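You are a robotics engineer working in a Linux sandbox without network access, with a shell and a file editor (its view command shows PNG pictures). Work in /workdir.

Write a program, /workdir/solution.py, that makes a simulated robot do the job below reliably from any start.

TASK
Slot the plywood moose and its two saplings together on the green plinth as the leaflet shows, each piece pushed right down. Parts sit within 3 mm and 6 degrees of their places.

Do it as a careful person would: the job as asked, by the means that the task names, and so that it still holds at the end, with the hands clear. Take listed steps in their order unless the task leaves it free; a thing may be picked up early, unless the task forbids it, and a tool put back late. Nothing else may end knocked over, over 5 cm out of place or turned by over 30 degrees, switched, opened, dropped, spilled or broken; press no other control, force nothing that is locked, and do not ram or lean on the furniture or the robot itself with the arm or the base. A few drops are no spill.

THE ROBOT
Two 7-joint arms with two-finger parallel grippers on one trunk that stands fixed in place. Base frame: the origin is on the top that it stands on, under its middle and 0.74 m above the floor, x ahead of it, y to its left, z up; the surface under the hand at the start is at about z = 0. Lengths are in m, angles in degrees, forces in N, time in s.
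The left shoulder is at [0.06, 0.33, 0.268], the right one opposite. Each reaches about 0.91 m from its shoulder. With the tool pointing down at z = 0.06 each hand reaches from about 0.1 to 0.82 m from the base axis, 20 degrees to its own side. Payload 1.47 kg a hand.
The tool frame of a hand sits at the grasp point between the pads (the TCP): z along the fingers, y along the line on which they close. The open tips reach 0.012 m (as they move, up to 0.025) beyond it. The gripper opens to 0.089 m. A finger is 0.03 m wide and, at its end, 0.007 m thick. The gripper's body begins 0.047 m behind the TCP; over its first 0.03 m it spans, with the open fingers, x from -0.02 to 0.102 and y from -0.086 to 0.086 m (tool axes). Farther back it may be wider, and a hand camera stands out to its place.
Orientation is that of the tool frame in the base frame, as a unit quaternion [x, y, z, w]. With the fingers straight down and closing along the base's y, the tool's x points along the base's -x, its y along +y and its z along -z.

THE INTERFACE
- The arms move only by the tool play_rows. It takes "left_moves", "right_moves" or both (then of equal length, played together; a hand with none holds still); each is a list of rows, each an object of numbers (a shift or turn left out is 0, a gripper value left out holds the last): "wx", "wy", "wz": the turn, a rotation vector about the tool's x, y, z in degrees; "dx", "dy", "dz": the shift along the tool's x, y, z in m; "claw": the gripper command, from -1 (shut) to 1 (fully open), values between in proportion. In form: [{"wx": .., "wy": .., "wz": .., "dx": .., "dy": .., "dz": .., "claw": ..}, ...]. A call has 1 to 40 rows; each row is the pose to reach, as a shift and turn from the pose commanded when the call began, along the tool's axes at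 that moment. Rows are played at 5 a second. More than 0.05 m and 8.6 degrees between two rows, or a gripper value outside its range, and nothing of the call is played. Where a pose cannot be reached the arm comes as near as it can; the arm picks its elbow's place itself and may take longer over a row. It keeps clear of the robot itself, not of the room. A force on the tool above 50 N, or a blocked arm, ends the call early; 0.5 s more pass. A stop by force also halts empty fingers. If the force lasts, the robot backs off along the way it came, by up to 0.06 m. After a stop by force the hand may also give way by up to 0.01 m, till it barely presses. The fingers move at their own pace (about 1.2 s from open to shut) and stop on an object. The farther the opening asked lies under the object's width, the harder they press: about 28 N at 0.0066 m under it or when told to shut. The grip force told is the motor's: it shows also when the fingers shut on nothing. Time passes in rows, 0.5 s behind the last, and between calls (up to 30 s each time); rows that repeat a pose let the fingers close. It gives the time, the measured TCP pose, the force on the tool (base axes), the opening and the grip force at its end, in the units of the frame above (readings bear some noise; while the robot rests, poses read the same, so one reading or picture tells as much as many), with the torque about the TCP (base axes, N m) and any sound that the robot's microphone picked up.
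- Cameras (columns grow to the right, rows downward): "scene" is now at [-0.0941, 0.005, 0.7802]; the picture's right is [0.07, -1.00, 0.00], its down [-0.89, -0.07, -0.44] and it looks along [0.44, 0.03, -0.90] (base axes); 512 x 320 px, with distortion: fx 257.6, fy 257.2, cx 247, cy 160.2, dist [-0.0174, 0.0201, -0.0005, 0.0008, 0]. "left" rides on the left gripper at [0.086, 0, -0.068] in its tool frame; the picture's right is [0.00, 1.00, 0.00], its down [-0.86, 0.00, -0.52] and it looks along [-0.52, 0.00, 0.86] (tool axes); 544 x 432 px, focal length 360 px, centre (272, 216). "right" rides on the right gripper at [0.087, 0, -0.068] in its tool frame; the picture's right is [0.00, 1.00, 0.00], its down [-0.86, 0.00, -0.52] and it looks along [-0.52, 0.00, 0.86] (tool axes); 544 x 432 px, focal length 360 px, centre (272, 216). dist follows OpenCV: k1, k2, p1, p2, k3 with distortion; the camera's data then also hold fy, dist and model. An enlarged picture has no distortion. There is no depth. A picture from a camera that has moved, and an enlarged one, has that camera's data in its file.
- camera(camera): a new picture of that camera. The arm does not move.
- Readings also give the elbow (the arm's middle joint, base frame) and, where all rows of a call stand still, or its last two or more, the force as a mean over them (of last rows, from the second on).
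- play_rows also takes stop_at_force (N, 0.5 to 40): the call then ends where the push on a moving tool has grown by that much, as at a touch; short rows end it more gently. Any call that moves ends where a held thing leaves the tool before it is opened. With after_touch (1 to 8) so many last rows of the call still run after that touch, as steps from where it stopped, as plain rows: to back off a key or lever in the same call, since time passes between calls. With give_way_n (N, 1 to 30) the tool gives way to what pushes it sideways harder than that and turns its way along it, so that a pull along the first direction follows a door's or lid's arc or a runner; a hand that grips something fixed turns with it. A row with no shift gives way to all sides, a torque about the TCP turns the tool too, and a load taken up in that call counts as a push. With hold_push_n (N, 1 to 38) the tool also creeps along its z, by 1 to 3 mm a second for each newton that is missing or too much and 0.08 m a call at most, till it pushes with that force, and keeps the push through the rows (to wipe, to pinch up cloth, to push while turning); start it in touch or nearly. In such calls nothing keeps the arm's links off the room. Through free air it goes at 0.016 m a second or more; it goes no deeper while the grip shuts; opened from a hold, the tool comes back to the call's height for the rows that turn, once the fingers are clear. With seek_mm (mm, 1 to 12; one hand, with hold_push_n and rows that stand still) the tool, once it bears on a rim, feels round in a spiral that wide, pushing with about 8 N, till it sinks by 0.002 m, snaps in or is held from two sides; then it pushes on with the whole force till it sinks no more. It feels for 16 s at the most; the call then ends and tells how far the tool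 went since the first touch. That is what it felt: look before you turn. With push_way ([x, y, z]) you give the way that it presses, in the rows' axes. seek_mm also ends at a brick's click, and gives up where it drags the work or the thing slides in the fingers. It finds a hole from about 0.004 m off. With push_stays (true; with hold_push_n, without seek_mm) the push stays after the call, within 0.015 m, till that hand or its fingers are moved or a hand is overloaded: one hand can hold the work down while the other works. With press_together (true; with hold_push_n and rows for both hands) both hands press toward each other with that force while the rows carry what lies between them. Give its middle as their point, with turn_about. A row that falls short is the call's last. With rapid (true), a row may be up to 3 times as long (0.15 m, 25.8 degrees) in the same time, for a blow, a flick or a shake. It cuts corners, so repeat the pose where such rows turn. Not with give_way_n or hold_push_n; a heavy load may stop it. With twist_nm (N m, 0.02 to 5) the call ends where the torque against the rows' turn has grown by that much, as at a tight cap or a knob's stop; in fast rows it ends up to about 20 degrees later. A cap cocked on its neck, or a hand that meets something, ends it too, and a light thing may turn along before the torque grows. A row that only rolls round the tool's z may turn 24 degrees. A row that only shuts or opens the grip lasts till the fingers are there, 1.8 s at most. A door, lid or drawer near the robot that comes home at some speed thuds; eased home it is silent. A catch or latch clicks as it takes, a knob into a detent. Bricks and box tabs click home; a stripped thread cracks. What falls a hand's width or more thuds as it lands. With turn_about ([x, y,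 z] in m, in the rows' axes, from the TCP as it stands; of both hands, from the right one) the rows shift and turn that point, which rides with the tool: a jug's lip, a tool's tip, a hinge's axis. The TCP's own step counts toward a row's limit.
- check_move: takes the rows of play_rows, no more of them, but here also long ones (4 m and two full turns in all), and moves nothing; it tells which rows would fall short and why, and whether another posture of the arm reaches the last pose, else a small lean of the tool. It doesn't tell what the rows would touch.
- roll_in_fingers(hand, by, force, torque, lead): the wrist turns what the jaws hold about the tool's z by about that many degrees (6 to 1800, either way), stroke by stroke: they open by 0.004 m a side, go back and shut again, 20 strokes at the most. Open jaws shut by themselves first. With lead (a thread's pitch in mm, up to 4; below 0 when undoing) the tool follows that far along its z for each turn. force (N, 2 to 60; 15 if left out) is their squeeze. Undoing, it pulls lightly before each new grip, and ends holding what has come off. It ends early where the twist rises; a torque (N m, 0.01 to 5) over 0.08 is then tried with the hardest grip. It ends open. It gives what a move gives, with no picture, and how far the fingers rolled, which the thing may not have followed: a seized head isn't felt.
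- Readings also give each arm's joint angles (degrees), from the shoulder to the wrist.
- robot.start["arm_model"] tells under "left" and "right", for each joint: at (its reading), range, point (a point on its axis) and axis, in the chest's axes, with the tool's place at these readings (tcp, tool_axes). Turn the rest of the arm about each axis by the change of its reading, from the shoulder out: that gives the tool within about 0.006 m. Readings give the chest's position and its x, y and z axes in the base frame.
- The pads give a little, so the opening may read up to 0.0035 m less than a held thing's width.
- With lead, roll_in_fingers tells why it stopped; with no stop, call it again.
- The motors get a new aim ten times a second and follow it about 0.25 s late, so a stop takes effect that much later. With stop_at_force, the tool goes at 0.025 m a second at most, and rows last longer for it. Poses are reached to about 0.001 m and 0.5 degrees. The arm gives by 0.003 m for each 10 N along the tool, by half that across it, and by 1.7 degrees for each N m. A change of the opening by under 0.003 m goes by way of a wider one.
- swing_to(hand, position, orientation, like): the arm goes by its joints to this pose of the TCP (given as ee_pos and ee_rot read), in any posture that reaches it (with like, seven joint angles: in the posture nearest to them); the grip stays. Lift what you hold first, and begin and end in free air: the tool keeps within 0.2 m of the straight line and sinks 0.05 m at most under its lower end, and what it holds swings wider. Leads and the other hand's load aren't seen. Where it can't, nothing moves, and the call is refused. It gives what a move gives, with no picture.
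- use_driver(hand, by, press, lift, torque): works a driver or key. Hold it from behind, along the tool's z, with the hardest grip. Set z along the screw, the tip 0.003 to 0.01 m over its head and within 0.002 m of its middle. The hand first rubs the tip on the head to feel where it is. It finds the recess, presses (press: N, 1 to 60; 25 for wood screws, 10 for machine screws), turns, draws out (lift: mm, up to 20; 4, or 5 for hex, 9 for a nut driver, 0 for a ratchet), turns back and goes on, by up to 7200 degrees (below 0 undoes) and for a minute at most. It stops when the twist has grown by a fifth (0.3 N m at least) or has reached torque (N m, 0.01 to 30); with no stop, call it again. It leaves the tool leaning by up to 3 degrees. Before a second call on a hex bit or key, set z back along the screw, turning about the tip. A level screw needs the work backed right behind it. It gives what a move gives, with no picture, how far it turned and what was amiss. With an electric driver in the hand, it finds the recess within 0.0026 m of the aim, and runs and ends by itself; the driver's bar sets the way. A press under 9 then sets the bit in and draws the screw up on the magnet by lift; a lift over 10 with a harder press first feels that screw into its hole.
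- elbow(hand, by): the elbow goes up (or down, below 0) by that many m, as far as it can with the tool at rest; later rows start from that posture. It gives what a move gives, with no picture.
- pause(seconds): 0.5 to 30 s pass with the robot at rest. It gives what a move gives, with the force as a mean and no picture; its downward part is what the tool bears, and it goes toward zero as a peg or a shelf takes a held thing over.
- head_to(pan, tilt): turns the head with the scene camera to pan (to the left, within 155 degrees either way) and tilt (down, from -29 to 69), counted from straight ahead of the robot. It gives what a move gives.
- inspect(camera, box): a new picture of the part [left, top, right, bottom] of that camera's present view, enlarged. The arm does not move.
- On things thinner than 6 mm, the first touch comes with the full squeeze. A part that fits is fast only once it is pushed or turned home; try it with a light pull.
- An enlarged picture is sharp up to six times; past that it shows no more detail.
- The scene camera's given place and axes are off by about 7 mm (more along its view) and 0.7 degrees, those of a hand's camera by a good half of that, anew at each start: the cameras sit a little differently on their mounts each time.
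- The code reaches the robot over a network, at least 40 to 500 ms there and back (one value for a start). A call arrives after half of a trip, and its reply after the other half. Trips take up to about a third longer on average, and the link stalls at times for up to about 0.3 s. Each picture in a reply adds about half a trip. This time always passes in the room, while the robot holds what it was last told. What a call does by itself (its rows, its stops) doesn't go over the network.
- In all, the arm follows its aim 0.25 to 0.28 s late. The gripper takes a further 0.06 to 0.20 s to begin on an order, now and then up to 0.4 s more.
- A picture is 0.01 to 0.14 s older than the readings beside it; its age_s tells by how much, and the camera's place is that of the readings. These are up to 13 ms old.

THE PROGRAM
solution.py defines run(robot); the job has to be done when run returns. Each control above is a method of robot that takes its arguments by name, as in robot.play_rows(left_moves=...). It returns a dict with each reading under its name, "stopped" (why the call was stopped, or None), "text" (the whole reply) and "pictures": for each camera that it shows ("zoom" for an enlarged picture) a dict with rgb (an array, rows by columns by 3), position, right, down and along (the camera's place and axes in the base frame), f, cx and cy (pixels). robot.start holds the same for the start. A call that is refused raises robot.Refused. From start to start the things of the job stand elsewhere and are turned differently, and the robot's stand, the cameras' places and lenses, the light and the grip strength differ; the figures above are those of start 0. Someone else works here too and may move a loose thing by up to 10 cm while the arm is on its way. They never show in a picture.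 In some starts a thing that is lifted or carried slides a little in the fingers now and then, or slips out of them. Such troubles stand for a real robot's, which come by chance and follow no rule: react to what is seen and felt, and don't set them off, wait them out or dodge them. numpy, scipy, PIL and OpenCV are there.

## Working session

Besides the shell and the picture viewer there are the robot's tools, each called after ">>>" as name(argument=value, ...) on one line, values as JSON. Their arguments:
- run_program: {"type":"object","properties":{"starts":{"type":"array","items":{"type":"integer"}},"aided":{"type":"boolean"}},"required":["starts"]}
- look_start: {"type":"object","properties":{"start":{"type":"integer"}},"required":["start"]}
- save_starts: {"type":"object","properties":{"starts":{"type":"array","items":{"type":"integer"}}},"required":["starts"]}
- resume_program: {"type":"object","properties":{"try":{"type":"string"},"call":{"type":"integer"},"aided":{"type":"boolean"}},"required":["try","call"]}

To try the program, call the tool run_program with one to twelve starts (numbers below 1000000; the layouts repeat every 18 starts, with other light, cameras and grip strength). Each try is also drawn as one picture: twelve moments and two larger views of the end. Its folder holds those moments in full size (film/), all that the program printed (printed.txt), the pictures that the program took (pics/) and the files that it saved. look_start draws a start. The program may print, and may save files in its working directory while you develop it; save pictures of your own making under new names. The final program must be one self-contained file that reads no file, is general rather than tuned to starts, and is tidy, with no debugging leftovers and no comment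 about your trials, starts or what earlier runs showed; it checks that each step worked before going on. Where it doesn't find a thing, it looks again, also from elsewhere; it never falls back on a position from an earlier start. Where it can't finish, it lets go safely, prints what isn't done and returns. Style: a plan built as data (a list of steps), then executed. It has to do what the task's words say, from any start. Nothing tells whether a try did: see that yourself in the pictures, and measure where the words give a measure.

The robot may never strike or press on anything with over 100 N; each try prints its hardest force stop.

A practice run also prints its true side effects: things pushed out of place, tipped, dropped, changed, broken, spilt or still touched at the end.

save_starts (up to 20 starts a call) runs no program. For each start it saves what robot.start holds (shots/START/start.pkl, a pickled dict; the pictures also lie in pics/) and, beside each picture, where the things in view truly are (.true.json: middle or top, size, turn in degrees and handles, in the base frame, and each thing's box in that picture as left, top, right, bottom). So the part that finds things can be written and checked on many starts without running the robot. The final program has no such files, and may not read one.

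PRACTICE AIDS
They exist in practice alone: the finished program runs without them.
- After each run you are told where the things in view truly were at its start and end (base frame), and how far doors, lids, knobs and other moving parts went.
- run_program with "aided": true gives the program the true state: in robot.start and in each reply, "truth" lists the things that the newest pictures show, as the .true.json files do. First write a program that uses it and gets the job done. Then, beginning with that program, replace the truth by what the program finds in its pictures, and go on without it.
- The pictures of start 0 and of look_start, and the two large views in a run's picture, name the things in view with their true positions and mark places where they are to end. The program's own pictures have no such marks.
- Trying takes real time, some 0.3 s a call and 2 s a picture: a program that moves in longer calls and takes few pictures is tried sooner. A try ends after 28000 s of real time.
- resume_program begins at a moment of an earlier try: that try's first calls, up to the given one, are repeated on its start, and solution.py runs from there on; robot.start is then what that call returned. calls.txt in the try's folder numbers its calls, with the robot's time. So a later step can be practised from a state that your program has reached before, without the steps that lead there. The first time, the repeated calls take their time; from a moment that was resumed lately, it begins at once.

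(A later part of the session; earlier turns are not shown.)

View /workdir/runs/002_start12/pics/000_scene.png

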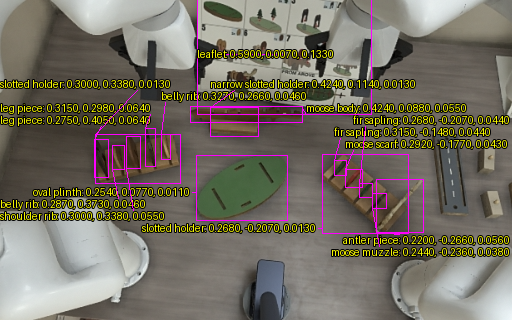

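```bash
cd /workdir; mkdir -p dev; cat > dev/lib0.py <<'EOF'
import numpy as np, pickle, time
from scipy.spatial.transform import Rotation as Rot
from PIL import Image

def down(yaw):
    """tool down; yaw (deg) about base z from the default"""
    return Rot.from_euler('z', yaw, degrees=True).as_matrix() @ np.diag([-1., 1., -1.])

class Bot:
    def __init__(s, robot):
        s.r = robot; s.last = robot.start
        s.cmd = {h: s.pose(h) for h in ('left', 'right')}
        s.log=[]
    def pose(s, h):
        return np.array(s.last[h+'_ee_pos']), Rot.from_quat(s.last[h+'_ee_rot']).as_matrix()
    def call(s, name, **kw):
        r = getattr(s.r, name)(**kw)
        if 'left_ee_pos' in r: s.last = r
        return r
    def move(s, h, p, R, claw=None, step=0.04, astep=8, hold=0, **kw):
        p = np.array(p, float)
        while True:
            p0, R0 = s.cmd[h]
            d = R0.T @ (p - p0); w = Rot.from_matrix(R0.T @ R).as_rotvec(degrees=True)
            n = max(1, int(np.ceil(max(np.linalg.norm(d)/step, np.linalg.norm(w)/astep))))
            m = min(n, 40-hold)
            rows = []
            for i in list(range(1, m+1))+[m]*hold:
                f = i/n
                row = dict(zip(('dx','dy','dz','wx','wy','wz'), map(float, np.r_[d*f, w*f])))
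                if claw is not None: row['claw'] = claw
                rows.append(row)
            r = s.call('play_rows', **{h+'_moves': rows}, **kw)
            s.cmd[h] = (p0 + R0 @ d*m/n, R0 @ Rot.from_rotvec(w*m/n, degrees=True).as_matrix())
            if r['stopped']:
                s.cmd[h] = s.pose(h); print('stopped', r['stopped']); return r
            if m == n: return r
    def swing(s, h, p, R, like=None):
        kw = {} if like is None else dict(like=like)
        r = s.call('swing_to', hand=h, position=list(map(float,p)), orientation=list(map(float,Rot.from_matrix(R).as_quat())), **kw)
        s.cmd[h] = (np.array(p,float), R)
        return r
    def snap(s, cam, name, box=None):
        r = s.call('camera', camera=cam) if box is None else s.call('inspect', camera=cam, box=box)
        pic = list(r['pictures'].values())[0]
        Image.fromarray(pic['rgb']).save(name+'.png')
        pickle.dump(dict(pic=pic, last={k:v for k,v in s.last.items() if k!='pictures'}), open(name+'.pkl','wb'))
        return pic
EOF
cat > dev/e1.py <<'EOF'
def run(robot):
    b = Bot(robot)
    r = b.move('left', [0.30, 0.45, 0.33], down(0)); print(r['text']); print(list(r['pictures']))
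    # camera level-ish, facing leaflet
    R = Rot.from_euler('y', -25, degrees=True).as_matrix() @ down(0)
    r = b.move('right', [0.30, 0.01, 0.30], R); print(r['text'])
    b.snap('right', 'leaf')
    for i,(x,y) in enumerate([(0,0),(180,0),(0,140),(180,140)]):
        pass
    r = b.move('right', [0.40, -0.30, 0.33], down(0)); print(r['text'])
    b.snap('scene', 'scene')
    for i,box in enumerate([[195,0,285,60],[285,0,375,60],[195,50,285,110],[285,50,375,115]]):
        p=b.snap('scene', f'sz{i}', box); print({k:(v.shape if k=='rgb' else v) for k,v in p.items()})
EOF
cat dev/lib0.py dev/e1.py > solution.py
```

```text
(no output)
```

>>> run_program(starts=[12], aided=true)

```text
start 12: the program ran to its end; ended at 12 s after 9 calls; force stops 0; side effects: none; picture: runs/003_start12/film.png
truly, at the start (base frame, m): oval plinth middle [0.254, 0.077, 0.011], turned -54.0 degrees; leg piece middle [0.275, 0.405, 0.064], turned -70.0 degrees; leg piece middle [0.315, 0.298, 0.064], turned -70.0 degrees; belly rib middle [0.287, 0.373, 0.046], turned -70.0 degrees; belly rib middle [0.327, 0.266, 0.046], turned -70.0 degrees; shoulder rib middle [0.3, 0.338, 0.055], turned -70.0 degrees; moose scarf middle [0.292, -0.177, 0.043], turned -129.0 degrees; antler piece middle [0.22, -0.266, 0.056], turned -129.0 degrees; moose muzzle middle [0.244, -0.236, 0.038], turned -129.0 degrees; fir sapling middle [0.315, -0.148, 0.044], turned -129.0 degrees; fir sapling middle [0.268, -0.207, 0.044], turned -129.0 degrees; moose body middle [0.424, 0.088, 0.055], turned -89.0 degrees; leaflet middle [0.59, 0.007, 0.133], turned -94.0 degrees; slotted holder middle [0.268, -0.207, 0.013], turned -129.0 degrees; narrow slotted holder middle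 [0.424, 0.114, 0.013], turned -89.0 degrees; slotted holder middle [0.3, 0.338, 0.013], turned -70.0 degrees
truly, at the end (base frame, m): oval plinth middle [0.254, 0.077, 0.011], turned -54.0 degrees; leg piece middle [0.275, 0.405, 0.064], turned -70.0 degrees; leg piece middle [0.315, 0.298, 0.064], turned -70.0 degrees; belly rib middle [0.287, 0.373, 0.046], turned -70.0 degrees; belly rib middle [0.327, 0.266, 0.046], turned -70.0 degrees; shoulder rib middle [0.3, 0.338, 0.055], turned -70.0 degrees; moose scarf middle [0.292, -0.177, 0.043], turned -129.0 degrees; antler piece middle [0.22, -0.266, 0.056], turned -129.0 degrees; moose muzzle middle [0.244, -0.236, 0.038], turned -129.0 degrees; fir sapling middle [0.315, -0.148, 0.044], turned -129.0 degrees; fir sapling middle [0.268, -0.207, 0.044], turned -129.0 degrees; moose body middle [0.424, 0.088, 0.055], turned -89.0 degrees; slotted holder middle [0.3, 0.338, 0.013], turned -70.0 degrees; road deck middle [0.34, -0.415, 0.007], turned 2.0 degrees; slotted holder middle [0.268, -0.207, 0.013], turned -129.0 degrees; bridge pier middle [0.375, -0.5, 0.023], turned -98.0 degrees
left_ft_torque: [0.0, 0.04, 0.01]
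left_finger_gap: 0.0889
left_finger_force: 0.1
left_joint angles: [45.0, -63.6, -37.9, 132.2, -34.4, 103.0, -162.8]
left_elbow: [-0.0917, 0.5255, 0.4364]
right_ee_pos: [0.2999, 0.0105, 0.2996]
right_ee_rot: [-0.001, 0.976, 0.001, 0.216]
right_contact_force: [0.1, 0.1, 0.2]
right_ft_torque: [0.05, -0.01, -0.03]
right_finger_gap: 0.0888
right_finger_force: 0.0
right_joint angles: [52.9, -21.7, 11.1, 131.5, -21.0, 59.8, -107.4]
right_elbow: [0.0187, -0.3685, 0.5582]
right joints allow a turn about the tool's z of: [340.0, -70.0]
chest position: [-0.0001, -0.0001, 0.268]
chest axes: [[1.0, 0.0, 0.0], [0.0, 1.0, 0.0], [0.0, 0.0, 1.0]]
t: 8.7
left_ee_pos: [0.3008, 0.4509, 0.328]
left_ee_rot: [0.0, 1.0, 0.0, 0.0]
left_contact_force: [0.0, 0.7, -0.7]
left_ft_torque: [-0.01, 0.0, 0.01]
left_finger_gap: 0.0889
left_finger_force: 0.0
left_joint angles: [45.0, -63.6, -37.9, 132.2, -34.4, 103.1, -162.8]
left_elbow: [-0.09, 0.524, 0.4324]
right_ee_pos: [0.4004, -0.2991, 0.3299]
right_ee_rot: [-0.002, 1.0, 0.001, 0.001]
right_contact_force: [0.1, 0.3, -0.7]
right_ft_torque: [-0.01, -0.02, 0.0]
right_finger_gap: 0.0888
right_finger_force: 0.0
right_joint angles: [44.7, -32.0, -29.6, 125.2, -15.3, 83.4, -159.5]
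right_elbow: [-0.0073, -0.4297, 0.5424]
right joints allow a turn about the tool's z of: [360.0, -80.0]
chest position: [-0.0001, -0.0001, 0.268]
chest axes: [[1.0, 0.0, 0.0], [0.0, 1.0, 0.0], [0.0, 0.0, 1.0]]
{'position': array([-0.071 ,  0.031 ,  0.9733]), 'right': array([ 0.0967, -0.9953,  0.    ]), 'down': array([-0.9222, -0.0896, -0.3762]), 'along': array([ 0.3744,  0.0364, -0.9266]), 'f': 2269.8, 'cx': 293.5, 'cy': 852.1, 'age_s': 0.125, 'rgb': (320, 512, 3)}
{'position': array([-0.071 ,  0.031 ,  0.9733]), 'right': array([ 0.0967, -0.9953,  0.    ]), 'down': array([-0.9222, -0.0896, -0.3762]), 'along': array([ 0.3744,  0.0364, -0.9266]), 'f': 2269.8, 'cx': -184.7, 'cy': 852.1, 'age_s': 0.104, 'rgb': (320, 512, 3)}
{'position': array([-0.071 ,  0.031 ,  0.9733]), 'right': array([ 0.0967, -0.9953,  0.    ]), 'down': array([-0.9222, -0.0896, -0.3762]), 'along': array([ 0.3744,  0.0364, -0.9266]), 'f': 2276.1, 'cx': 293.3, 'cy': 587.2, 'age_s': 0.107, 'rgb': (320, 512, 3)}
{'position': array([-0.071 ,  0.031 ,  0.9733]), 'right': array([ 0.0967, -0.9953,  0.    ]), 'down': array([-0.9222, -0.0896, -0.3762]), 'along': array([ 0.3744,  0.0364, -0.9266]), 'f': 2101.4, 'cx': -151.9, 'cy': 542.1, 'age_s': 0.119, 'rgb': (320, 512, 3)}
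```

```bash
cd /workdir; ls -R runs/003_start12; cat runs/003_start12/calls.txt; head -30 runs/003_start12/printed.txt; cd runs/003_start12; python3 -c "
from PIL import Image
W=Image.new('RGB',(1024,640))
for i in range(4): W.paste(Image.open(f'sz{i}.png'),((i%2)*512,(i//2)*320))
W.save('/workdir/tmp/a.png')"
```

```text
runs/003_start12:
calls.txt
film
film.png
leaf.pkl
leaf.png
pics
printed.txt
scene.pkl
scene.png
solution.py
sz0.pkl
sz0.png
sz1.pkl
sz1.png
sz2.pkl
sz2.png
sz3.pkl
sz3.png

runs/003_start12/film:
00_0s.png
01_0s.png
02_9s.png
03_9s.png
04_9s.png
05_9s.png
06_9s.png
07_9s.png
08_9s.png
09_9s.png
10_12s.png
11_12s.png

runs/003_start12/pics:
000_left.json
000_left.png
000_right.json
000_right.png
000_scene.json
000_scene.png
003_right.json
003_right.png
006_scene.json
006_scene.png
007_zoom.json
007_zoom.png
008_zoom.json
008_zoom.png
009_zoom.json
009_zoom.png
010_zoom.json
010_zoom.png
1 2.3 s play_rows
2 4.7 s play_rows
3 5.0 s camera
4 8.7 s play_rows
5 9.0 s camera
6 9.6 s inspect
7 10.2 s inspect
8 10.8 s inspect
9 11.3 s inspect
t: 2.3
left_ee_pos: [0.3006, 0.4513, 0.3279]
left_ee_rot: [0.0, 1.0, -0.001, 0.0]
left_contact_force: [0.5, 0.0, 0.7]
left_ft_torque: [0.0, -0.02, -0.01]
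left_finger_gap: 0.0889
left_finger_force: 0.0
left_joint angles: [45.0, -63.7, -38.0, 132.2, -34.4, 103.1, -162.9]
left_elbow: [-0.0917, 0.5255, 0.4364]
right_ee_pos: [0.3781, -0.1015, 0.3382]
right_ee_rot: [0.0, 1.0, 0.0, 0.0]
right_contact_force: [-0.4, 0.9, -0.6]
right_ft_torque: [-0.01, 0.02, 0.01]
right_finger_gap: 0.0888
right_finger_force: 0.0
right_joint angles: [49.6, -17.3, -11.7, 116.1, -3.5, 80.9, -141.1]
right_elbow: [0.0417, -0.3656, 0.562]
left joints allow a turn about the tool's z of: [60.0, -360.0]
chest position: [-0.0001, -0.0001, 0.268]
chest axes: [[1.0, 0.0001, 0.0], [-0.0001, 1.0, 0.0], [0.0, 0.0, 1.0]]
[]
t: 4.7
left_ee_pos: [0.3008, 0.4508, 0.328]
left_ee_rot: [0.0, 1.0, 0.0, 0.0]
left_contact_force: [0.2, 0.4, 0.4]
left_ft_torque: [0.0, 0.04, 0.01]
left_finger_gap: 0.0889
left_finger_force: 0.1
left_joint angles: [45.0, -63.6, -37.9, 132.2, -34.4, 103.0, -162.8]
left_elbow: [-0.0917, 0.5255, 0.4364]
```

View /workdir/runs/003_start12/film.png

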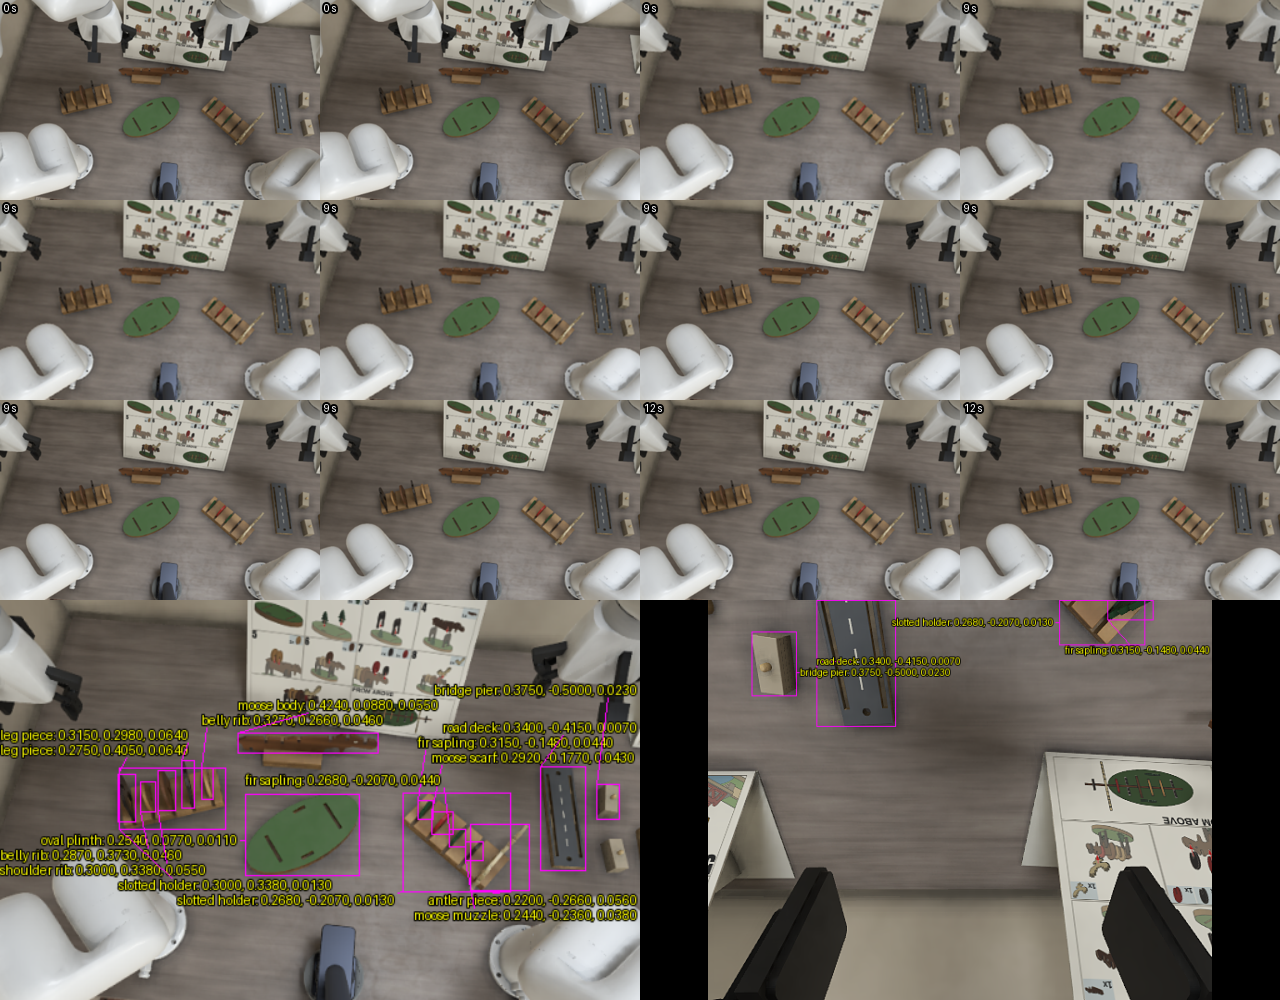

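View /workdir/tmp/a.png

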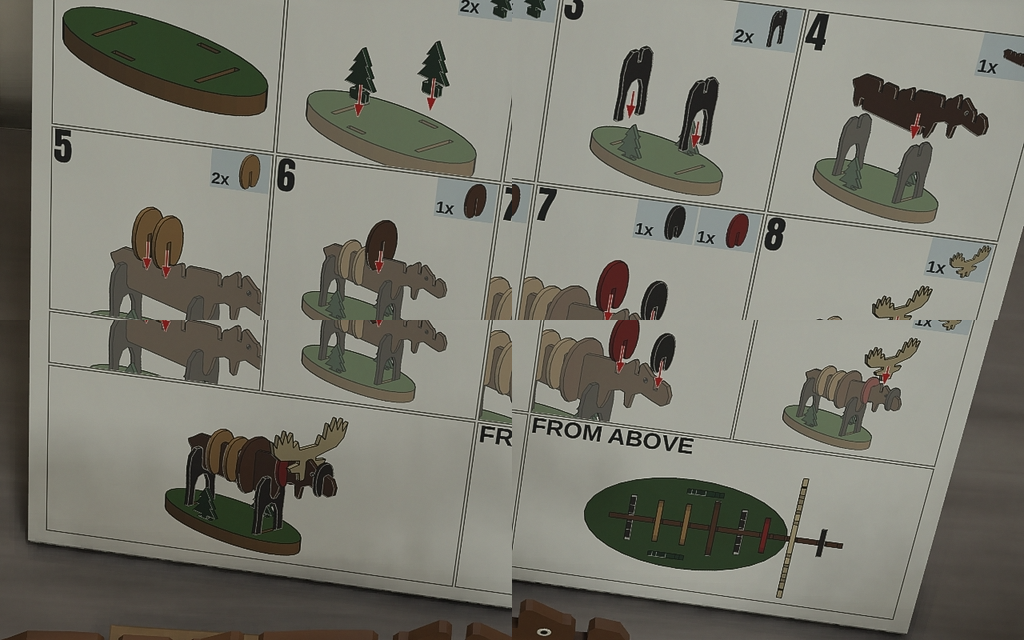

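```bash
cd /workdir; cat >> dev/lib0.py <<'EOF'

CAM_P = np.array([0.086, 0, -0.068])
CAM_R = np.array([[0,1,0],[-0.856,0,-0.517],[-0.517,0,0.856]]).T   # columns right, down, along in tool axes
def view_pose(target, dist, yaw, pitch):
    """tool pose whose camera looks at target from dist; yaw of the view direction, pitch below the horizon"""
    R = Rot.from_euler('z', yaw, degrees=True).as_matrix() @ Rot.from_euler('y', pitch-58.87, degrees=True).as_matrix() @ down(0)
    along = R @ CAM_R[:,2]
    return np.array(target) - dist*along - R @ CAM_P, R
def proj(pic, P):
    d = np.atleast_2d(P) - pic['position']
    z = d @ pic['along']
    return np.c_[pic['cx'] + pic['f']*(d@pic['right'])/z, pic['cy'] + pic.get('fy',pic['f'])*(d@pic['down'])/z]
def box_at(pic, P, half):
    u,v = proj(pic,P)[0]
    h,w = pic['rgb'].shape[:2]
    hv = half*h/w
    return [int(max(0,u-half)), int(max(0,v-hv)), int(min(w,u+half)), int(min(h,v+hv))]
EOF
cat > dev/e1.py <<'EOF'
def run(robot):
    b = Bot(robot)
    b.move('left', [0.30, 0.45, 0.33], down(0))
    p,R = view_pose([0.58,0.007,0.10], 0.42, 0, 42); print(p)
    b.move('right', p, R)
    pic=b.snap('right', 'leaf')
    for i,(x,y) in enumerate([(95,70),(185,70),(275,70),(365,70),(95,140),(185,140),(275,140),(365,140),(95,210),(185,210),(275,210),(365,210)]):
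        b.snap('right', f'lz{i}', [x-10,y,x+100,y+88])
    p,R = view_pose([0.254,0.077,0.022], 0.28, 0, 88); print(p)
    b.move('right', p, R)
    pic=b.snap('right', 'plinth')
    b.snap('right', 'plinthz', box_at(pic,[0.254,0.077,0.022],140))
    p,R = view_pose([0.424,0.088,0.055], 0.32, 0, 35); print(p)
    b.move('right', p, R)
    pic=b.snap('right', 'body')
    for i,y in enumerate([0.18,0.088,0.0]):
        b.snap('right', f'bodyz{i}', box_at(pic,[0.424,y,0.055],70))
EOF
cat dev/lib0.py dev/e1.py > solution.py
```

```text
(no output)
```

>>> run_program(starts=[12], aided=true)

```text
start 12: the program ran to its end; ended at 20 s after 23 calls; force stops 0; side effects: none; picture: runs/004_start12/film.png
truly, at the start (base frame, m): oval plinth middle [0.254, 0.077, 0.011], turned -54.0 degrees; leg piece middle [0.275, 0.405, 0.064], turned -70.0 degrees; leg piece middle [0.315, 0.298, 0.064], turned -70.0 degrees; belly rib middle [0.287, 0.373, 0.046], turned -70.0 degrees; belly rib middle [0.327, 0.266, 0.046], turned -70.0 degrees; shoulder rib middle [0.3, 0.338, 0.055], turned -70.0 degrees; moose scarf middle [0.292, -0.177, 0.043], turned -129.0 degrees; antler piece middle [0.22, -0.266, 0.056], turned -129.0 degrees; moose muzzle middle [0.244, -0.236, 0.038], turned -129.0 degrees; fir sapling middle [0.315, -0.148, 0.044], turned -129.0 degrees; fir sapling middle [0.268, -0.207, 0.044], turned -129.0 degrees; moose body middle [0.424, 0.088, 0.055], turned -89.0 degrees; leaflet middle [0.59, 0.007, 0.133], turned -94.0 degrees; slotted holder middle [0.268, -0.207, 0.013], turned -129.0 degrees; narrow slotted holder middle [0.424, 0.114, 0.013], turned -89.0 degrees; slotted holder middle [0.3, 0.338, 0.013], turned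 -70.0 degrees
truly, at the end (base frame, m): oval plinth middle [0.254, 0.077, 0.011], turned -54.0 degrees; leg piece middle [0.275, 0.405, 0.064], turned -70.0 degrees; leg piece middle [0.315, 0.298, 0.064], turned -70.0 degrees; belly rib middle [0.287, 0.373, 0.046], turned -70.0 degrees; belly rib middle [0.327, 0.266, 0.046], turned -70.0 degrees; shoulder rib middle [0.3, 0.338, 0.055], turned -70.0 degrees; moose scarf middle [0.292, -0.177, 0.043], turned -129.0 degrees; antler piece middle [0.22, -0.266, 0.056], turned -129.0 degrees; moose muzzle middle [0.244, -0.236, 0.038], turned -129.0 degrees; fir sapling middle [0.315, -0.148, 0.044], turned -129.0 degrees; fir sapling middle [0.268, -0.207, 0.044], turned -129.0 degrees; moose body middle [0.424, 0.088, 0.055], turned -89.0 degrees; narrow slotted holder middle [0.424, 0.114, 0.013], turned -89.0 degrees; slotted holder middle [0.3, 0.338, 0.013], turned -70.0 degrees; leaflet middle [0.59, 0.007, 0.133], turned -94.0 degrees; slotted holder middle [0.268, -0.207, 0.013], turned -129.0 degrees
[0.36990408 0.007      0.34091765]
[0.28624471 0.077      0.20056942]
[0.26802665 0.088      0.21116042]
```

```bash
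cd /workdir; cat > dev/mont.py <<'EOF'
import sys
from PIL import Image
# usage: mont.py out cols [r] files...
out=sys.argv[1]; cols=int(sys.argv[2]); fs=sys.argv[3:]
rot=fs[0]=='r'
if rot: fs=fs[1:]
ims=[Image.open(f).convert('RGB') for f in fs]
if rot: ims=[i.rotate(180) for i in ims]
w=max(i.width for i in ims);h=max(i.height for i in ims)
W=Image.new('RGB',(w*cols,h*((len(ims)+cols-1)//cols)))
for k,i in enumerate(ims): W.paste(i,((k%cols)*w,(k//cols)*h))
W.save(out)
EOF
cd runs/004_start12; python3 ../../dev/mont.py ../../tmp/a.png 3 r leaf.png plinth.png plinthz.png bodyz0.png bodyz1.png bodyz2.png;  python3 ../../dev/mont.py ../../tmp/b.png 4 r lz{11,10,9,8,7,6,5,4,3,2,1,0}.png
```

```text
(no output)
```

View /workdir/tmp/a.png

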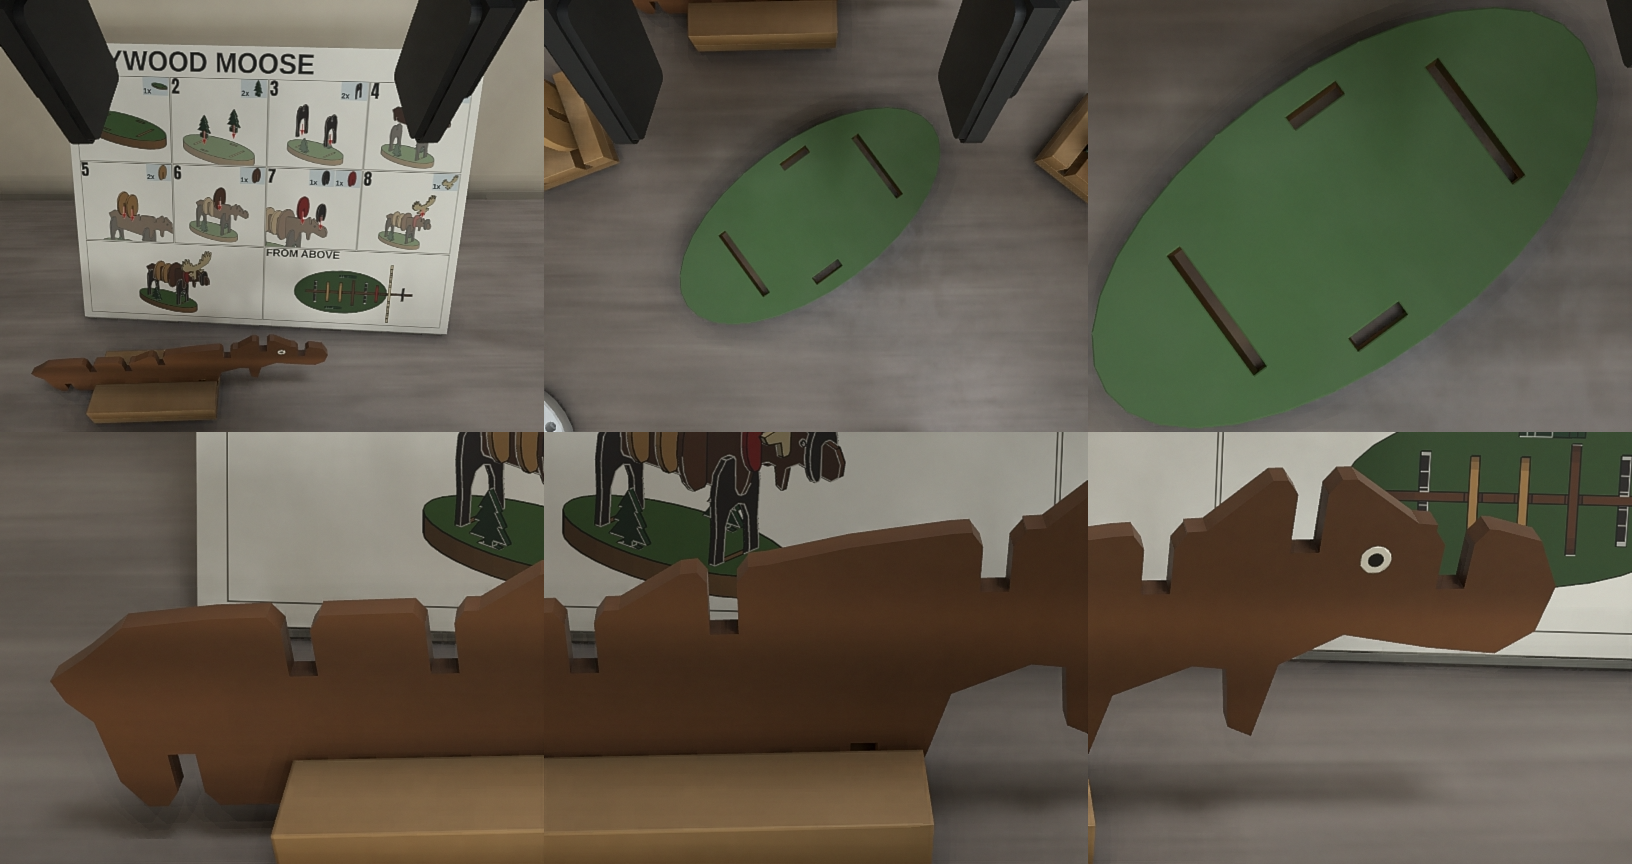

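View /workdir/tmp/b.png

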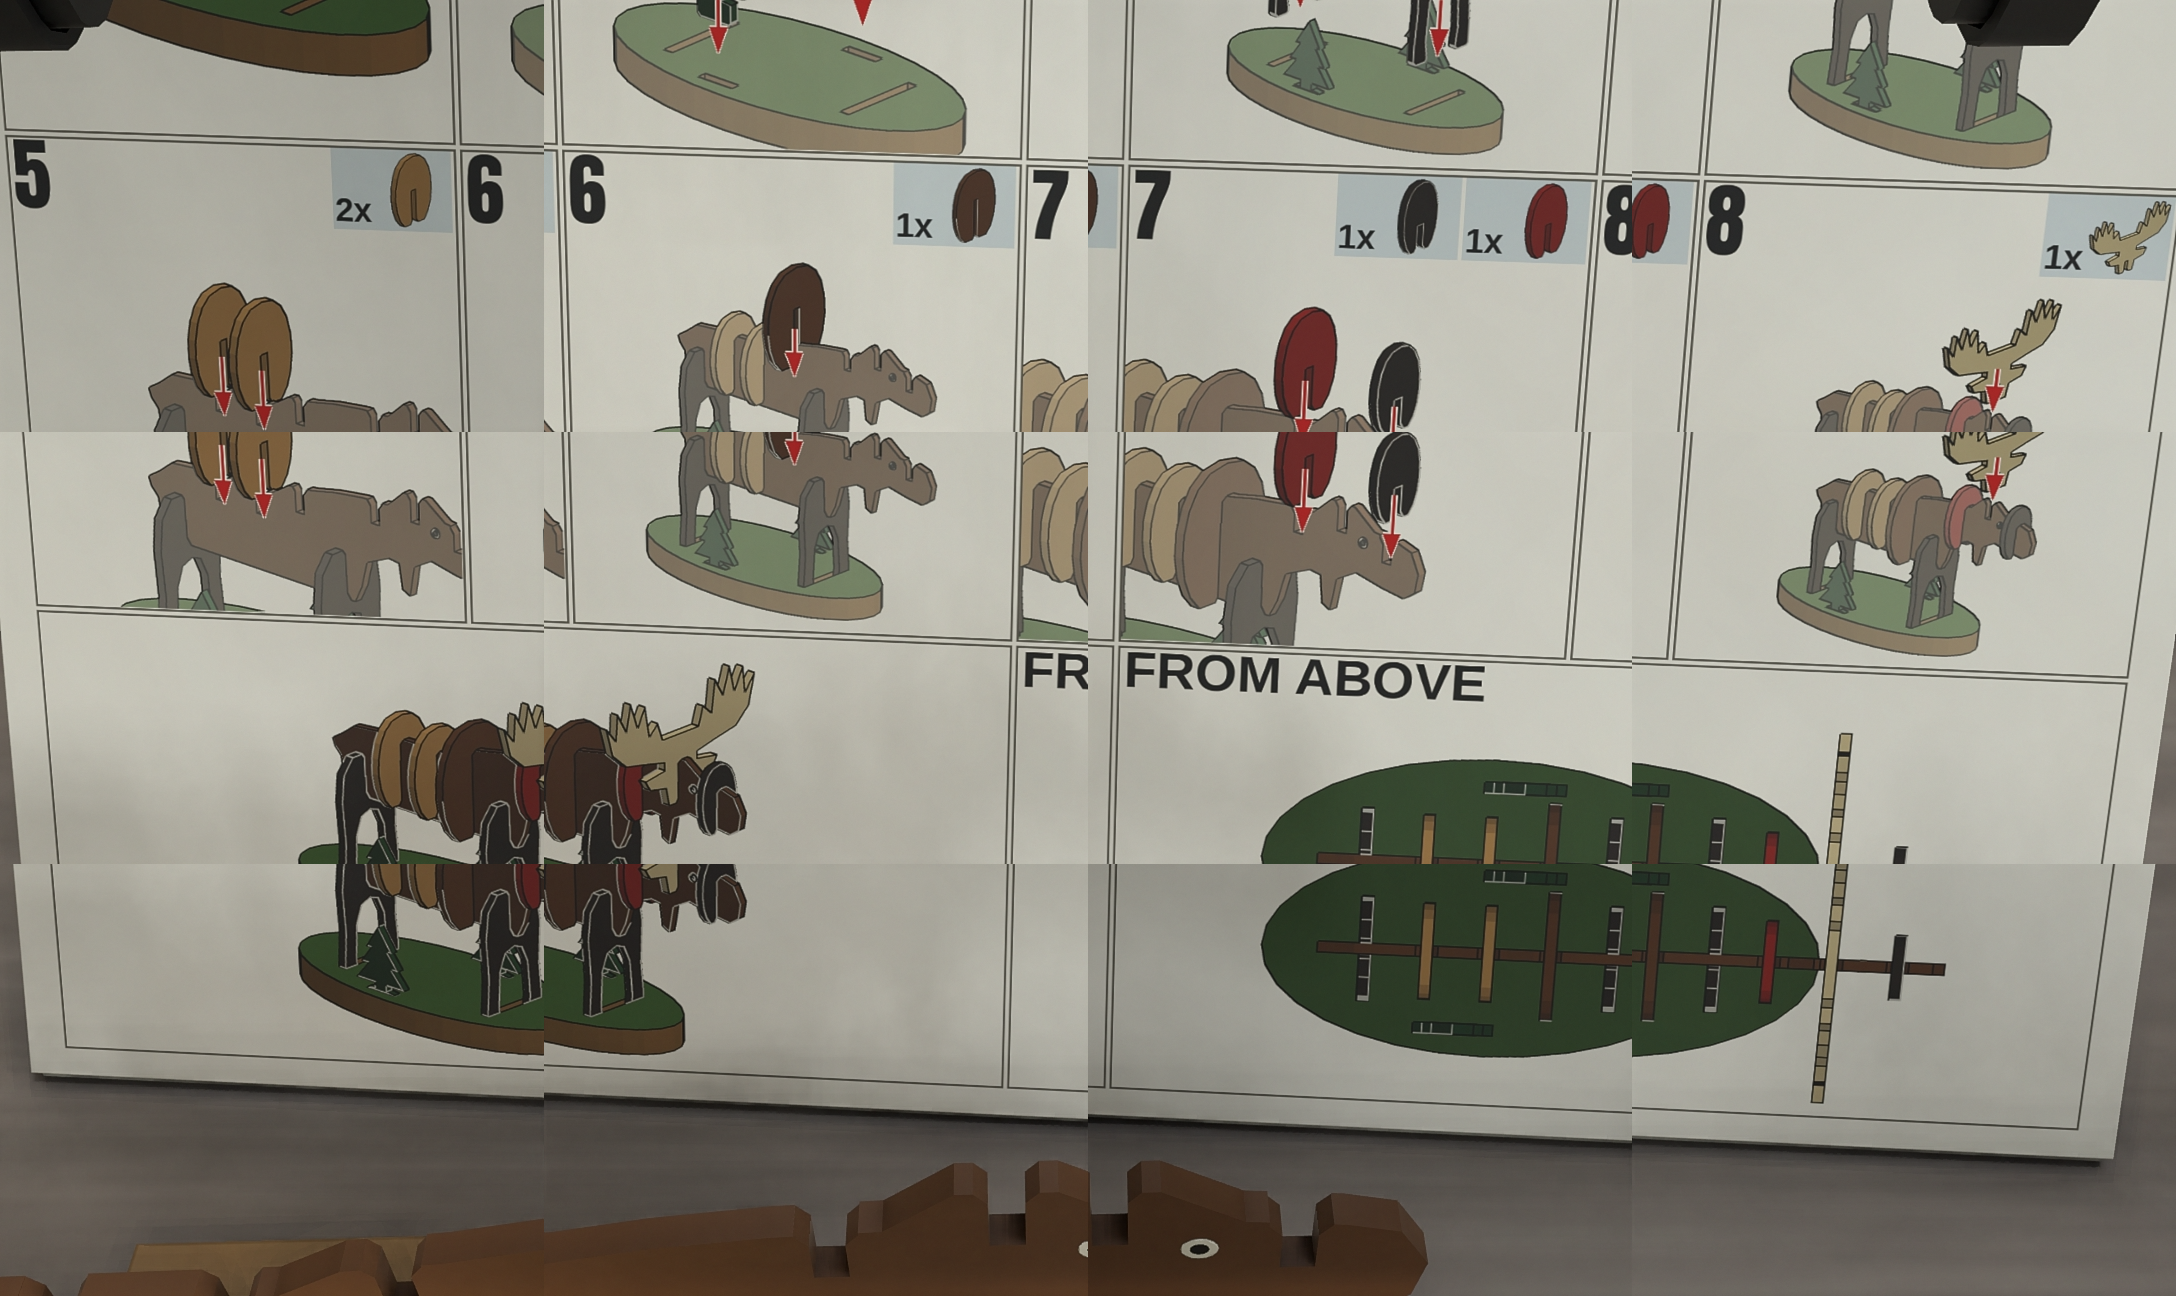

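```bash
cd /workdir; cat > dev/e1.py <<'EOF'
def claw(g): return float(np.clip(g/0.089*2-1,-1,1))
def run(robot):
    b = Bot(robot)
    T = robot.start['truth']; print(type(T), T if not isinstance(T,(list,dict)) else (T[0] if isinstance(T,list) else list(T)))
    P=[0.254,0.077,0.022]
    b.move('left', [0.30, 0.45, 0.33], down(0))
    for i,(d,y,pt) in enumerate([(0.25,0,85),(0.25,90,60),(0.22,-45,55),(0.3,45,70),(0.22,150,70),(0.22,30,45)]):
        p,R = view_pose(P,d,y,pt); b.move('right',p,R,hold=2); pic=b.snap('right',f'cr{i}')
    b.move('right', [0.30, -0.3, 0.33], down(0))
    for i,(d,y,pt) in enumerate([(0.25,0,85),(0.25,-90,60),(0.22,45,55),(0.3,-45,70),(0.22,-150,70),(0.22,-30,45)]):
        p,R = view_pose(P,d,y,pt); b.move('left',p,R,hold=2); pic=b.snap('left',f'cl{i}')
    S=np.array([0.28,0.10,0.26])
    def show(h,name,c,psi,top,zb,tilt=0):
        o='right' if h=='left' else 'left'
        b.move(h,[c[0],c[1],0.22],down(psi),claw=claw(0.024))
        b.move(h,[c[0],c[1],top+0.006],down(psi),hold=2,step=0.02,stop_at_force=8)
        b.snap(h,name+'_pre')
        r=b.move(h,[c[0],c[1],top+0.006],down(psi),claw=-1,hold=3)
        print(name,r[h+'_finger_gap'],r[h+'_finger_force'],r[h+'_contact_force'],r[h+'_ee_pos'])
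        r=b.move(h,[c[0],c[1],top+0.03],down(psi),step=0.005); print(r[h+'_contact_force'])
        b.move(h,[c[0],c[1],0.26],down(psi))
        b.move(h,S,down(0),hold=2)
        b.snap(h,name+'_own')
        mid=S-[0,0,0.006+(top-zb)/2]
        p,R=view_pose(mid,0.22,90 if o=='right' else -90,5)
        b.move(o,p,R,hold=2)
        pic=b.snap(o,name+'_face'); b.snap(o,name+'_zoom',box_at(pic,mid,140 if name in('antler','leg') else 105))
        b.move(o,p+[0,(-0.1 if o=='right' else 0.1),0.03],R)
        b.move(h,[c[0],c[1],0.26],down(psi))
        b.move(h,[c[0],c[1],top+0.03],down(psi))
        r=b.move(h,[c[0],c[1],top+0.006],down(psi),stop_at_force=8,step=0.005); print(r[h+'_contact_force'],r[h+'_ee_pos'])
        b.move(h,*b.cmd[h],claw=claw(0.024),hold=3)
        b.move(h,[c[0],c[1],0.22],down(psi))
    b.move('left',[0.3,0.35,0.25],down(0))
    show('left','leg',[0.315,0.298],20,0.116,0.012)
    show('left','belly',[0.327,0.266],20,0.08,0.012)
    show('left','shoulder',[0.3,0.338],20,0.098,0.012)
    b.move('left',[0.3,0.35,0.3],down(0),claw=1)
    b.move('right',[0.3,-0.2,0.25],down(0))
    show('right','sapling',[0.315,-0.148],-39,0.075,0.012)
    show('right','scarf',[0.292,-0.177],-39,0.074,0.012)
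    show('right','muzzle',[0.244,-0.236],-39,0.064,0.012)
    p,R=view_pose([0.22,-0.266,0.05],0.22,51,30); b.move('right',[0.3,-0.2,0.25],down(0),claw=1)
    b.move('right',p+[0,0,0.1],R); b.move('right',p,R,hold=2); b.snap('right','antler_rack')
EOF
cat dev/lib0.py dev/e1.py > solution.py
```

```text
(no output)
```

>>> run_program(starts=[12], aided=true)

```text
start 12: the program crashed; ended at 277 s after 91 calls; force stops 0; side effects: pressed on wall right with the arm or base; picture: runs/005_start12/film.png
truly, at the start (base frame, m): oval plinth middle [0.254, 0.077, 0.011], turned -54.0 degrees; leg piece middle [0.275, 0.405, 0.064], turned -70.0 degrees; leg piece middle [0.315, 0.298, 0.064], turned -70.0 degrees; belly rib middle [0.287, 0.373, 0.046], turned -70.0 degrees; belly rib middle [0.327, 0.266, 0.046], turned -70.0 degrees; shoulder rib middle [0.3, 0.338, 0.055], turned -70.0 degrees; moose scarf middle [0.292, -0.177, 0.043], turned -129.0 degrees; antler piece middle [0.22, -0.266, 0.056], turned -129.0 degrees; moose muzzle middle [0.244, -0.236, 0.038], turned -129.0 degrees; fir sapling middle [0.315, -0.148, 0.044], turned -129.0 degrees; fir sapling middle [0.268, -0.207, 0.044], turned -129.0 degrees; moose body middle [0.424, 0.088, 0.055], turned -89.0 degrees; leaflet middle [0.59, 0.007, 0.133], turned -94.0 degrees; slotted holder middle [0.268, -0.207, 0.013], turned -129.0 degrees; narrow slotted holder middle [0.424, 0.114, 0.013], turned -89.0 degrees; slotted holder middle [0.3, 0.338, 0.013], turned -70.0 degrees
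truly, at the end (base frame, m): oval plinth middle [0.254, 0.077, 0.011], turned -54.0 degrees; leg piece middle [0.275, 0.409, 0.064], turned -70.0 degrees; leg piece middle [0.312, 0.304, 0.064], turned -70.0 degrees; belly rib middle [0.288, 0.373, 0.046], turned -70.0 degrees; belly rib middle [0.327, 0.266, 0.046], turned -70.0 degrees; shoulder rib middle [0.301, 0.337, 0.055], turned -70.0 degrees; antler piece middle [0.22, -0.266, 0.056], turned -129.0 degrees; moose body middle [0.424, 0.088, 0.055], turned -89.0 degrees; slotted holder middle [0.301, 0.337, 0.013], turned -70.0 degrees; narrow slotted holder middle [0.424, 0.114, 0.013], turned -89.0 degrees; slotted holder middle [0.268, -0.207, 0.013], turned -129.0 degrees; leaflet middle [0.59, 0.007, 0.133], turned -94.0 degrees
ed stopped in row 1 (left hand): the arm was blocked (upper arm on something outside); the commanded pose is now the measured one
stopped stopped in row 1 (left hand): the arm was blocked (upper arm on something outside); the commanded pose is now the measured one
stopped stopped in row 1 (left hand): the arm was blocked (upper arm on something outside); the commanded pose is now the measured one
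stopped stopped in row 1 (left hand): the arm was blocked (upper arm on something outside); the commanded pose is now the measured one
stopped stopped in row 1 (left hand): the arm was blocked (upper arm on something outside); the commanded pose is now the measured one
sapling 0.0131 1.4 [-0.5, 0.0, 0.3] [0.2126, -0.0434, 0.2832]
stopped stopped in row 1 (left hand): the arm was blocked (upper arm on something outside); the commanded pose is now the measured one
[0.6, 0.5, -0.4]
stopped stopped in row 1 (left hand): the arm was blocked (upper arm on something outside); the commanded pose is now the measured one
stopped stopped in row 1 (left hand): the arm was blocked (upper arm on something outside); the commanded pose is now the measured one
stopped stopped in row 1 (left hand): the arm was blocked (upper arm on something outside); the commanded pose is now the measured one
Traceback (most recent call last):
  File "solution.py", line 105, in run
    show('right','sapling',[0.315,-0.148],-39,0.075,0.012)
    ~~~~^^^^^^^^^^^^^^^^^^^^^^^^^^^^^^^^^^^^^^^^^^^^^^^^^^
  File "solution.py", line 92, in show
    pic=b.snap(o,name+'_face'); b.snap(o,name+'_zoom',box_at(pic,mid,140 if name in('antler','leg') else 105))
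                                ~~~~~~^^^^^^^^^^^^^^^^^^^^^^^^^^^^^^^^^^^^^^^^^^^^^^^^^^^^^^^^^^^^^^^^^^^^^^^^
  File "solution.py", line 44, in snap
    r = s.call('camera', camera=cam) if box is None else s.call('inspect', camera=cam, box=box)
                                                         ~~~~~~^^^^^^^^^^^^^^^^^^^^^^^^^^^^^^^^
  File "solution.py", line 17, in call
    r = getattr(s.r, name)(**kw)
Refused: -2694 is not a number from 0 to 544
```

```bash
cd /workdir/runs/005_start12; head -24 printed.txt | cut -c1-250; python3 ../../dev/mont.py ../../tmp/a.png 3 r {leg,belly,shoulder}_{pre,own,zoom}.png; python3 -c "
import pickle,glob
for n in ['cr0','cr1','cr2','cr3','cr4','cr5','cl0','cl1','cl2','cl3','cl4','cl5','leg_pre','leg_face','belly_face','shoulder_face','sapling_pre']:
    l=pickle.load(open(n+'.pkl','rb'))['last']
    print(n,l['t'],l['left_joint angles'],l['left_elbow'],l['right_joint angles'],l['right_elbow'])
"
```

```text
<class 'list'> {'name': 'oval plinth', 'centre': [0.254, 0.077, 0.011], 'size': [0.236, 0.116, 0.022], 'yaw': -54.0, 'tilt': 0, 'foot_top_z': [0.0, 0.022]}
stopped stopped in row 12 (left hand): the arm was blocked (forearm on something outside); the commanded pose is now the measured one
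stopped stopped in row 6 (left hand): the arm was blocked (upper arm on something outside); the commanded pose is now the measured one
stopped stopped in row 2 (left hand): the arm was blocked (upper arm on something outside); the commanded pose is now the measured one
stopped stopped in row 2 (left hand): the arm was blocked (upper arm on something outside); the commanded pose is now the measured one
stopped stopped in row 3 (left hand): the arm was blocked (upper arm on something outside); the commanded pose is now the measured one
leg 0.0001 22.0 [0.0, 5.2, -1.0] [0.276, 0.2519, 0.1622]
stopped stopped in row 3 (left hand): the arm was blocked (upper arm on something outside); the commanded pose is now the measured one
[-0.8, 0.0, 0.3]
stopped stopped in row 3 (left hand): the arm was blocked (upper arm on something outside); the commanded pose is now the measured one
stopped stopped in row 2 (left hand): the arm was blocked (upper arm on something outside); the commanded pose is now the measured one
stopped stopped in row 3 (left hand): the arm was blocked (upper arm on something outside); the commanded pose is now the measured one
stopped stopped in row 2 (left hand): the arm was blocked (upper arm on something outside); the commanded pose is now the measured one
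stopped stopped in row 3 (left hand): the arm was blocked (upper arm on something outside); the commanded pose is now the measured one
stopped stopped in row 5 (left hand): the arm was blocked (upper arm on something outside); the commanded pose is now the measured one
[-0.2, 0.9, 0.9] [0.2999, 0.2757, 0.1574]
stopped stopped in row 2 (left hand): the arm was blocked (upper arm on something outside); the commanded pose is now the measured one
stopped stopped in row 4 (left hand): the arm was blocked (upper arm on something outside); the commanded pose is now the measured one
stopped stopped in row 3 (left hand): the arm was blocked (upper arm on something outside); the commanded pose is now the measured one
belly 0.0001 23.0 [-2.5, -1.4, 0.6] [0.3243, 0.2468, 0.1312]
stopped stopped in row 6 (left hand): the arm was blocked (upper arm on something outside); the commanded pose is now the measured one
[0.7, -0.1, -0.2]
stopped stopped in row 2 (left hand): the arm was blocked (upper arm on something outside); the commanded pose is now the measured one
stopped stopped in row 4 (left hand): the arm was blocked (upper arm on something outside); the commanded pose is now the measured one
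cr0 4.8 [45.1, -63.7, -37.9, 132.2, -34.4, 103.1, -162.8] [-0.0865, 0.5251, 0.4328] [55.4, 13.9, -3.9, 109.2, 21.9, 75.0, -137.9] [0.1315, -0.232, 0.539]
cr1 9.4 [45.1, -63.7, -37.9, 132.2, -34.4, 103.1, -162.8] [-0.0865, 0.5251, 0.4328] [-30.3, 38.5, 102.0, 130.2, -42.0, 67.2, -175.1] [0.2347, -0.3767, 0.5035]
cr2 14.7 [45.1, -63.7, -37.9, 132.2, -34.4, 103.1, -162.8] [-0.0865, 0.5251, 0.4328] [7.4, 15.0, 65.3, 123.3, -21.0, 54.3, -50.0] [0.1491, -0.2722, 0.5444]
cr3 18.9 [45.1, -63.7, -37.9, 132.2, -34.4, 103.1, -162.8] [-0.0865, 0.5251, 0.4328] [-20.6, 28.6, 95.8, 116.0, -22.7, 78.5, -139.7] [0.2056, -0.3307, 0.5271]
cr4 22.6 [45.1, -63.7, -37.9, 132.2, -34.4, 103.1, -162.8] [-0.0865, 0.5251, 0.4328] [11.4, 104.9, 124.4, 113.5, -90.0, 138.1, -175.4] [0.3387, -0.2297, 0.2207]
cr5 27.6 [45.1, -63.7, -37.9, 132.2, -34.4, 103.1, -162.8] [-0.0865, 0.5251, 0.4328] [5.8, 94.2, 114.2, 127.6, -88.5, 121.6, -46.1] [0.3459, -0.2536, 0.2693]
cl0 35.7 [75.8, -6.8, -36.4, 132.6, 13.0, 73.6, -145.8] [0.0916, 0.3303, 0.5619] [-62.3, 82.0, 173.6, 141.3, -7.2, 120.3, -33.0] [0.1971, -0.5786, 0.3597]
cl1 40.0 [119.1, -68.1, -58.6, 151.2, -52.7, 85.6, -175.4] [0.228, 0.5365, 0.4043] [-62.3, 81.9, 173.6, 141.3, -7.3, 120.3, -33.0] [0.1971, -0.5786, 0.3597]
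cl2 45.3 [111.4, -30.3, -49.9, 150.7, -32.1, 56.0, -49.2] [0.1413, 0.427, 0.5345] [-62.3, 82.0, 173.6, 141.3, -7.2, 120.3, -33.0] [0.1971, -0.5786, 0.3597]
cl3 49.5 [125.6, -55.6, -56.1, 138.4, -35.4, 91.1, -133.5] [0.2265, 0.4888, 0.4592] [-62.3, 82.0, 173.6, 141.3, -7.3, 120.3, -33.0] [0.1971, -0.5786, 0.3597]
cl4 53.7 [163.0, -106.5, -53.9, 139.8, -73.5, 136.3, -176.2] [0.348, 0.3748, 0.2142] [-62.3, 82.0, 173.6, 141.3, -7.2, 120.3, -32.9] [0.1971, -0.5786, 0.3597]
cl5 58.0 [130.3, -94.8, -60.8, 166.7, -76.5, 100.4, -94.2] [0.2822, 0.5238, 0.2671] [-62.2, 81.9, 173.6, 141.3, -7.3, 120.3, -32.9] [0.1971, -0.5786, 0.3597]
leg_pre 66.3 [105.4, -108.6, -47.7, 161.6, -59.5, 117.0, -101.8] [0.175, 0.5946, 0.2077] [-62.2, 81.9, 173.6, 141.3, -7.3, 120.3, -32.9] [0.1962, -0.5753, 0.3625]
leg_face 79.5 [100.1, -105.1, -49.5, 156.5, -58.7, 115.4, -97.1] [0.1499, 0.6086, 0.2239] [-54.4, 97.0, 133.4, 172.2, -95.5, 77.1, -115.8] [0.2628, -0.5481, 0.2682]
belly_face 113.7 [134.1, -74.4, -51.5, 134.3, -50.9, 104.1, -81.1] [0.2799, 0.5013, 0.3778] [-104.5, 76.5, 153.3, 179.3, -49.7, 25.3, -151.6] [0.0136, -0.6034, 0.3809]
shoulder_face 158.4 [98.5, -97.6, -59.9, 152.4, -63.3, 109.1, -89.2] [0.1478, 0.6166, 0.256] [-104.5, 76.6, 153.4, 179.3, -49.8, 25.4, -151.4] [0.0136, -0.6034, 0.3809]
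sapling_pre 223.8 [98.6, -97.5, -59.6, 152.3, -62.7, 108.6, -89.1] [0.1507, 0.6134, 0.2594] [-104.7, 76.9, 153.1, 179.6, -50.2, 25.1, -151.5] [0.0131, -0.6044, 0.38]
```

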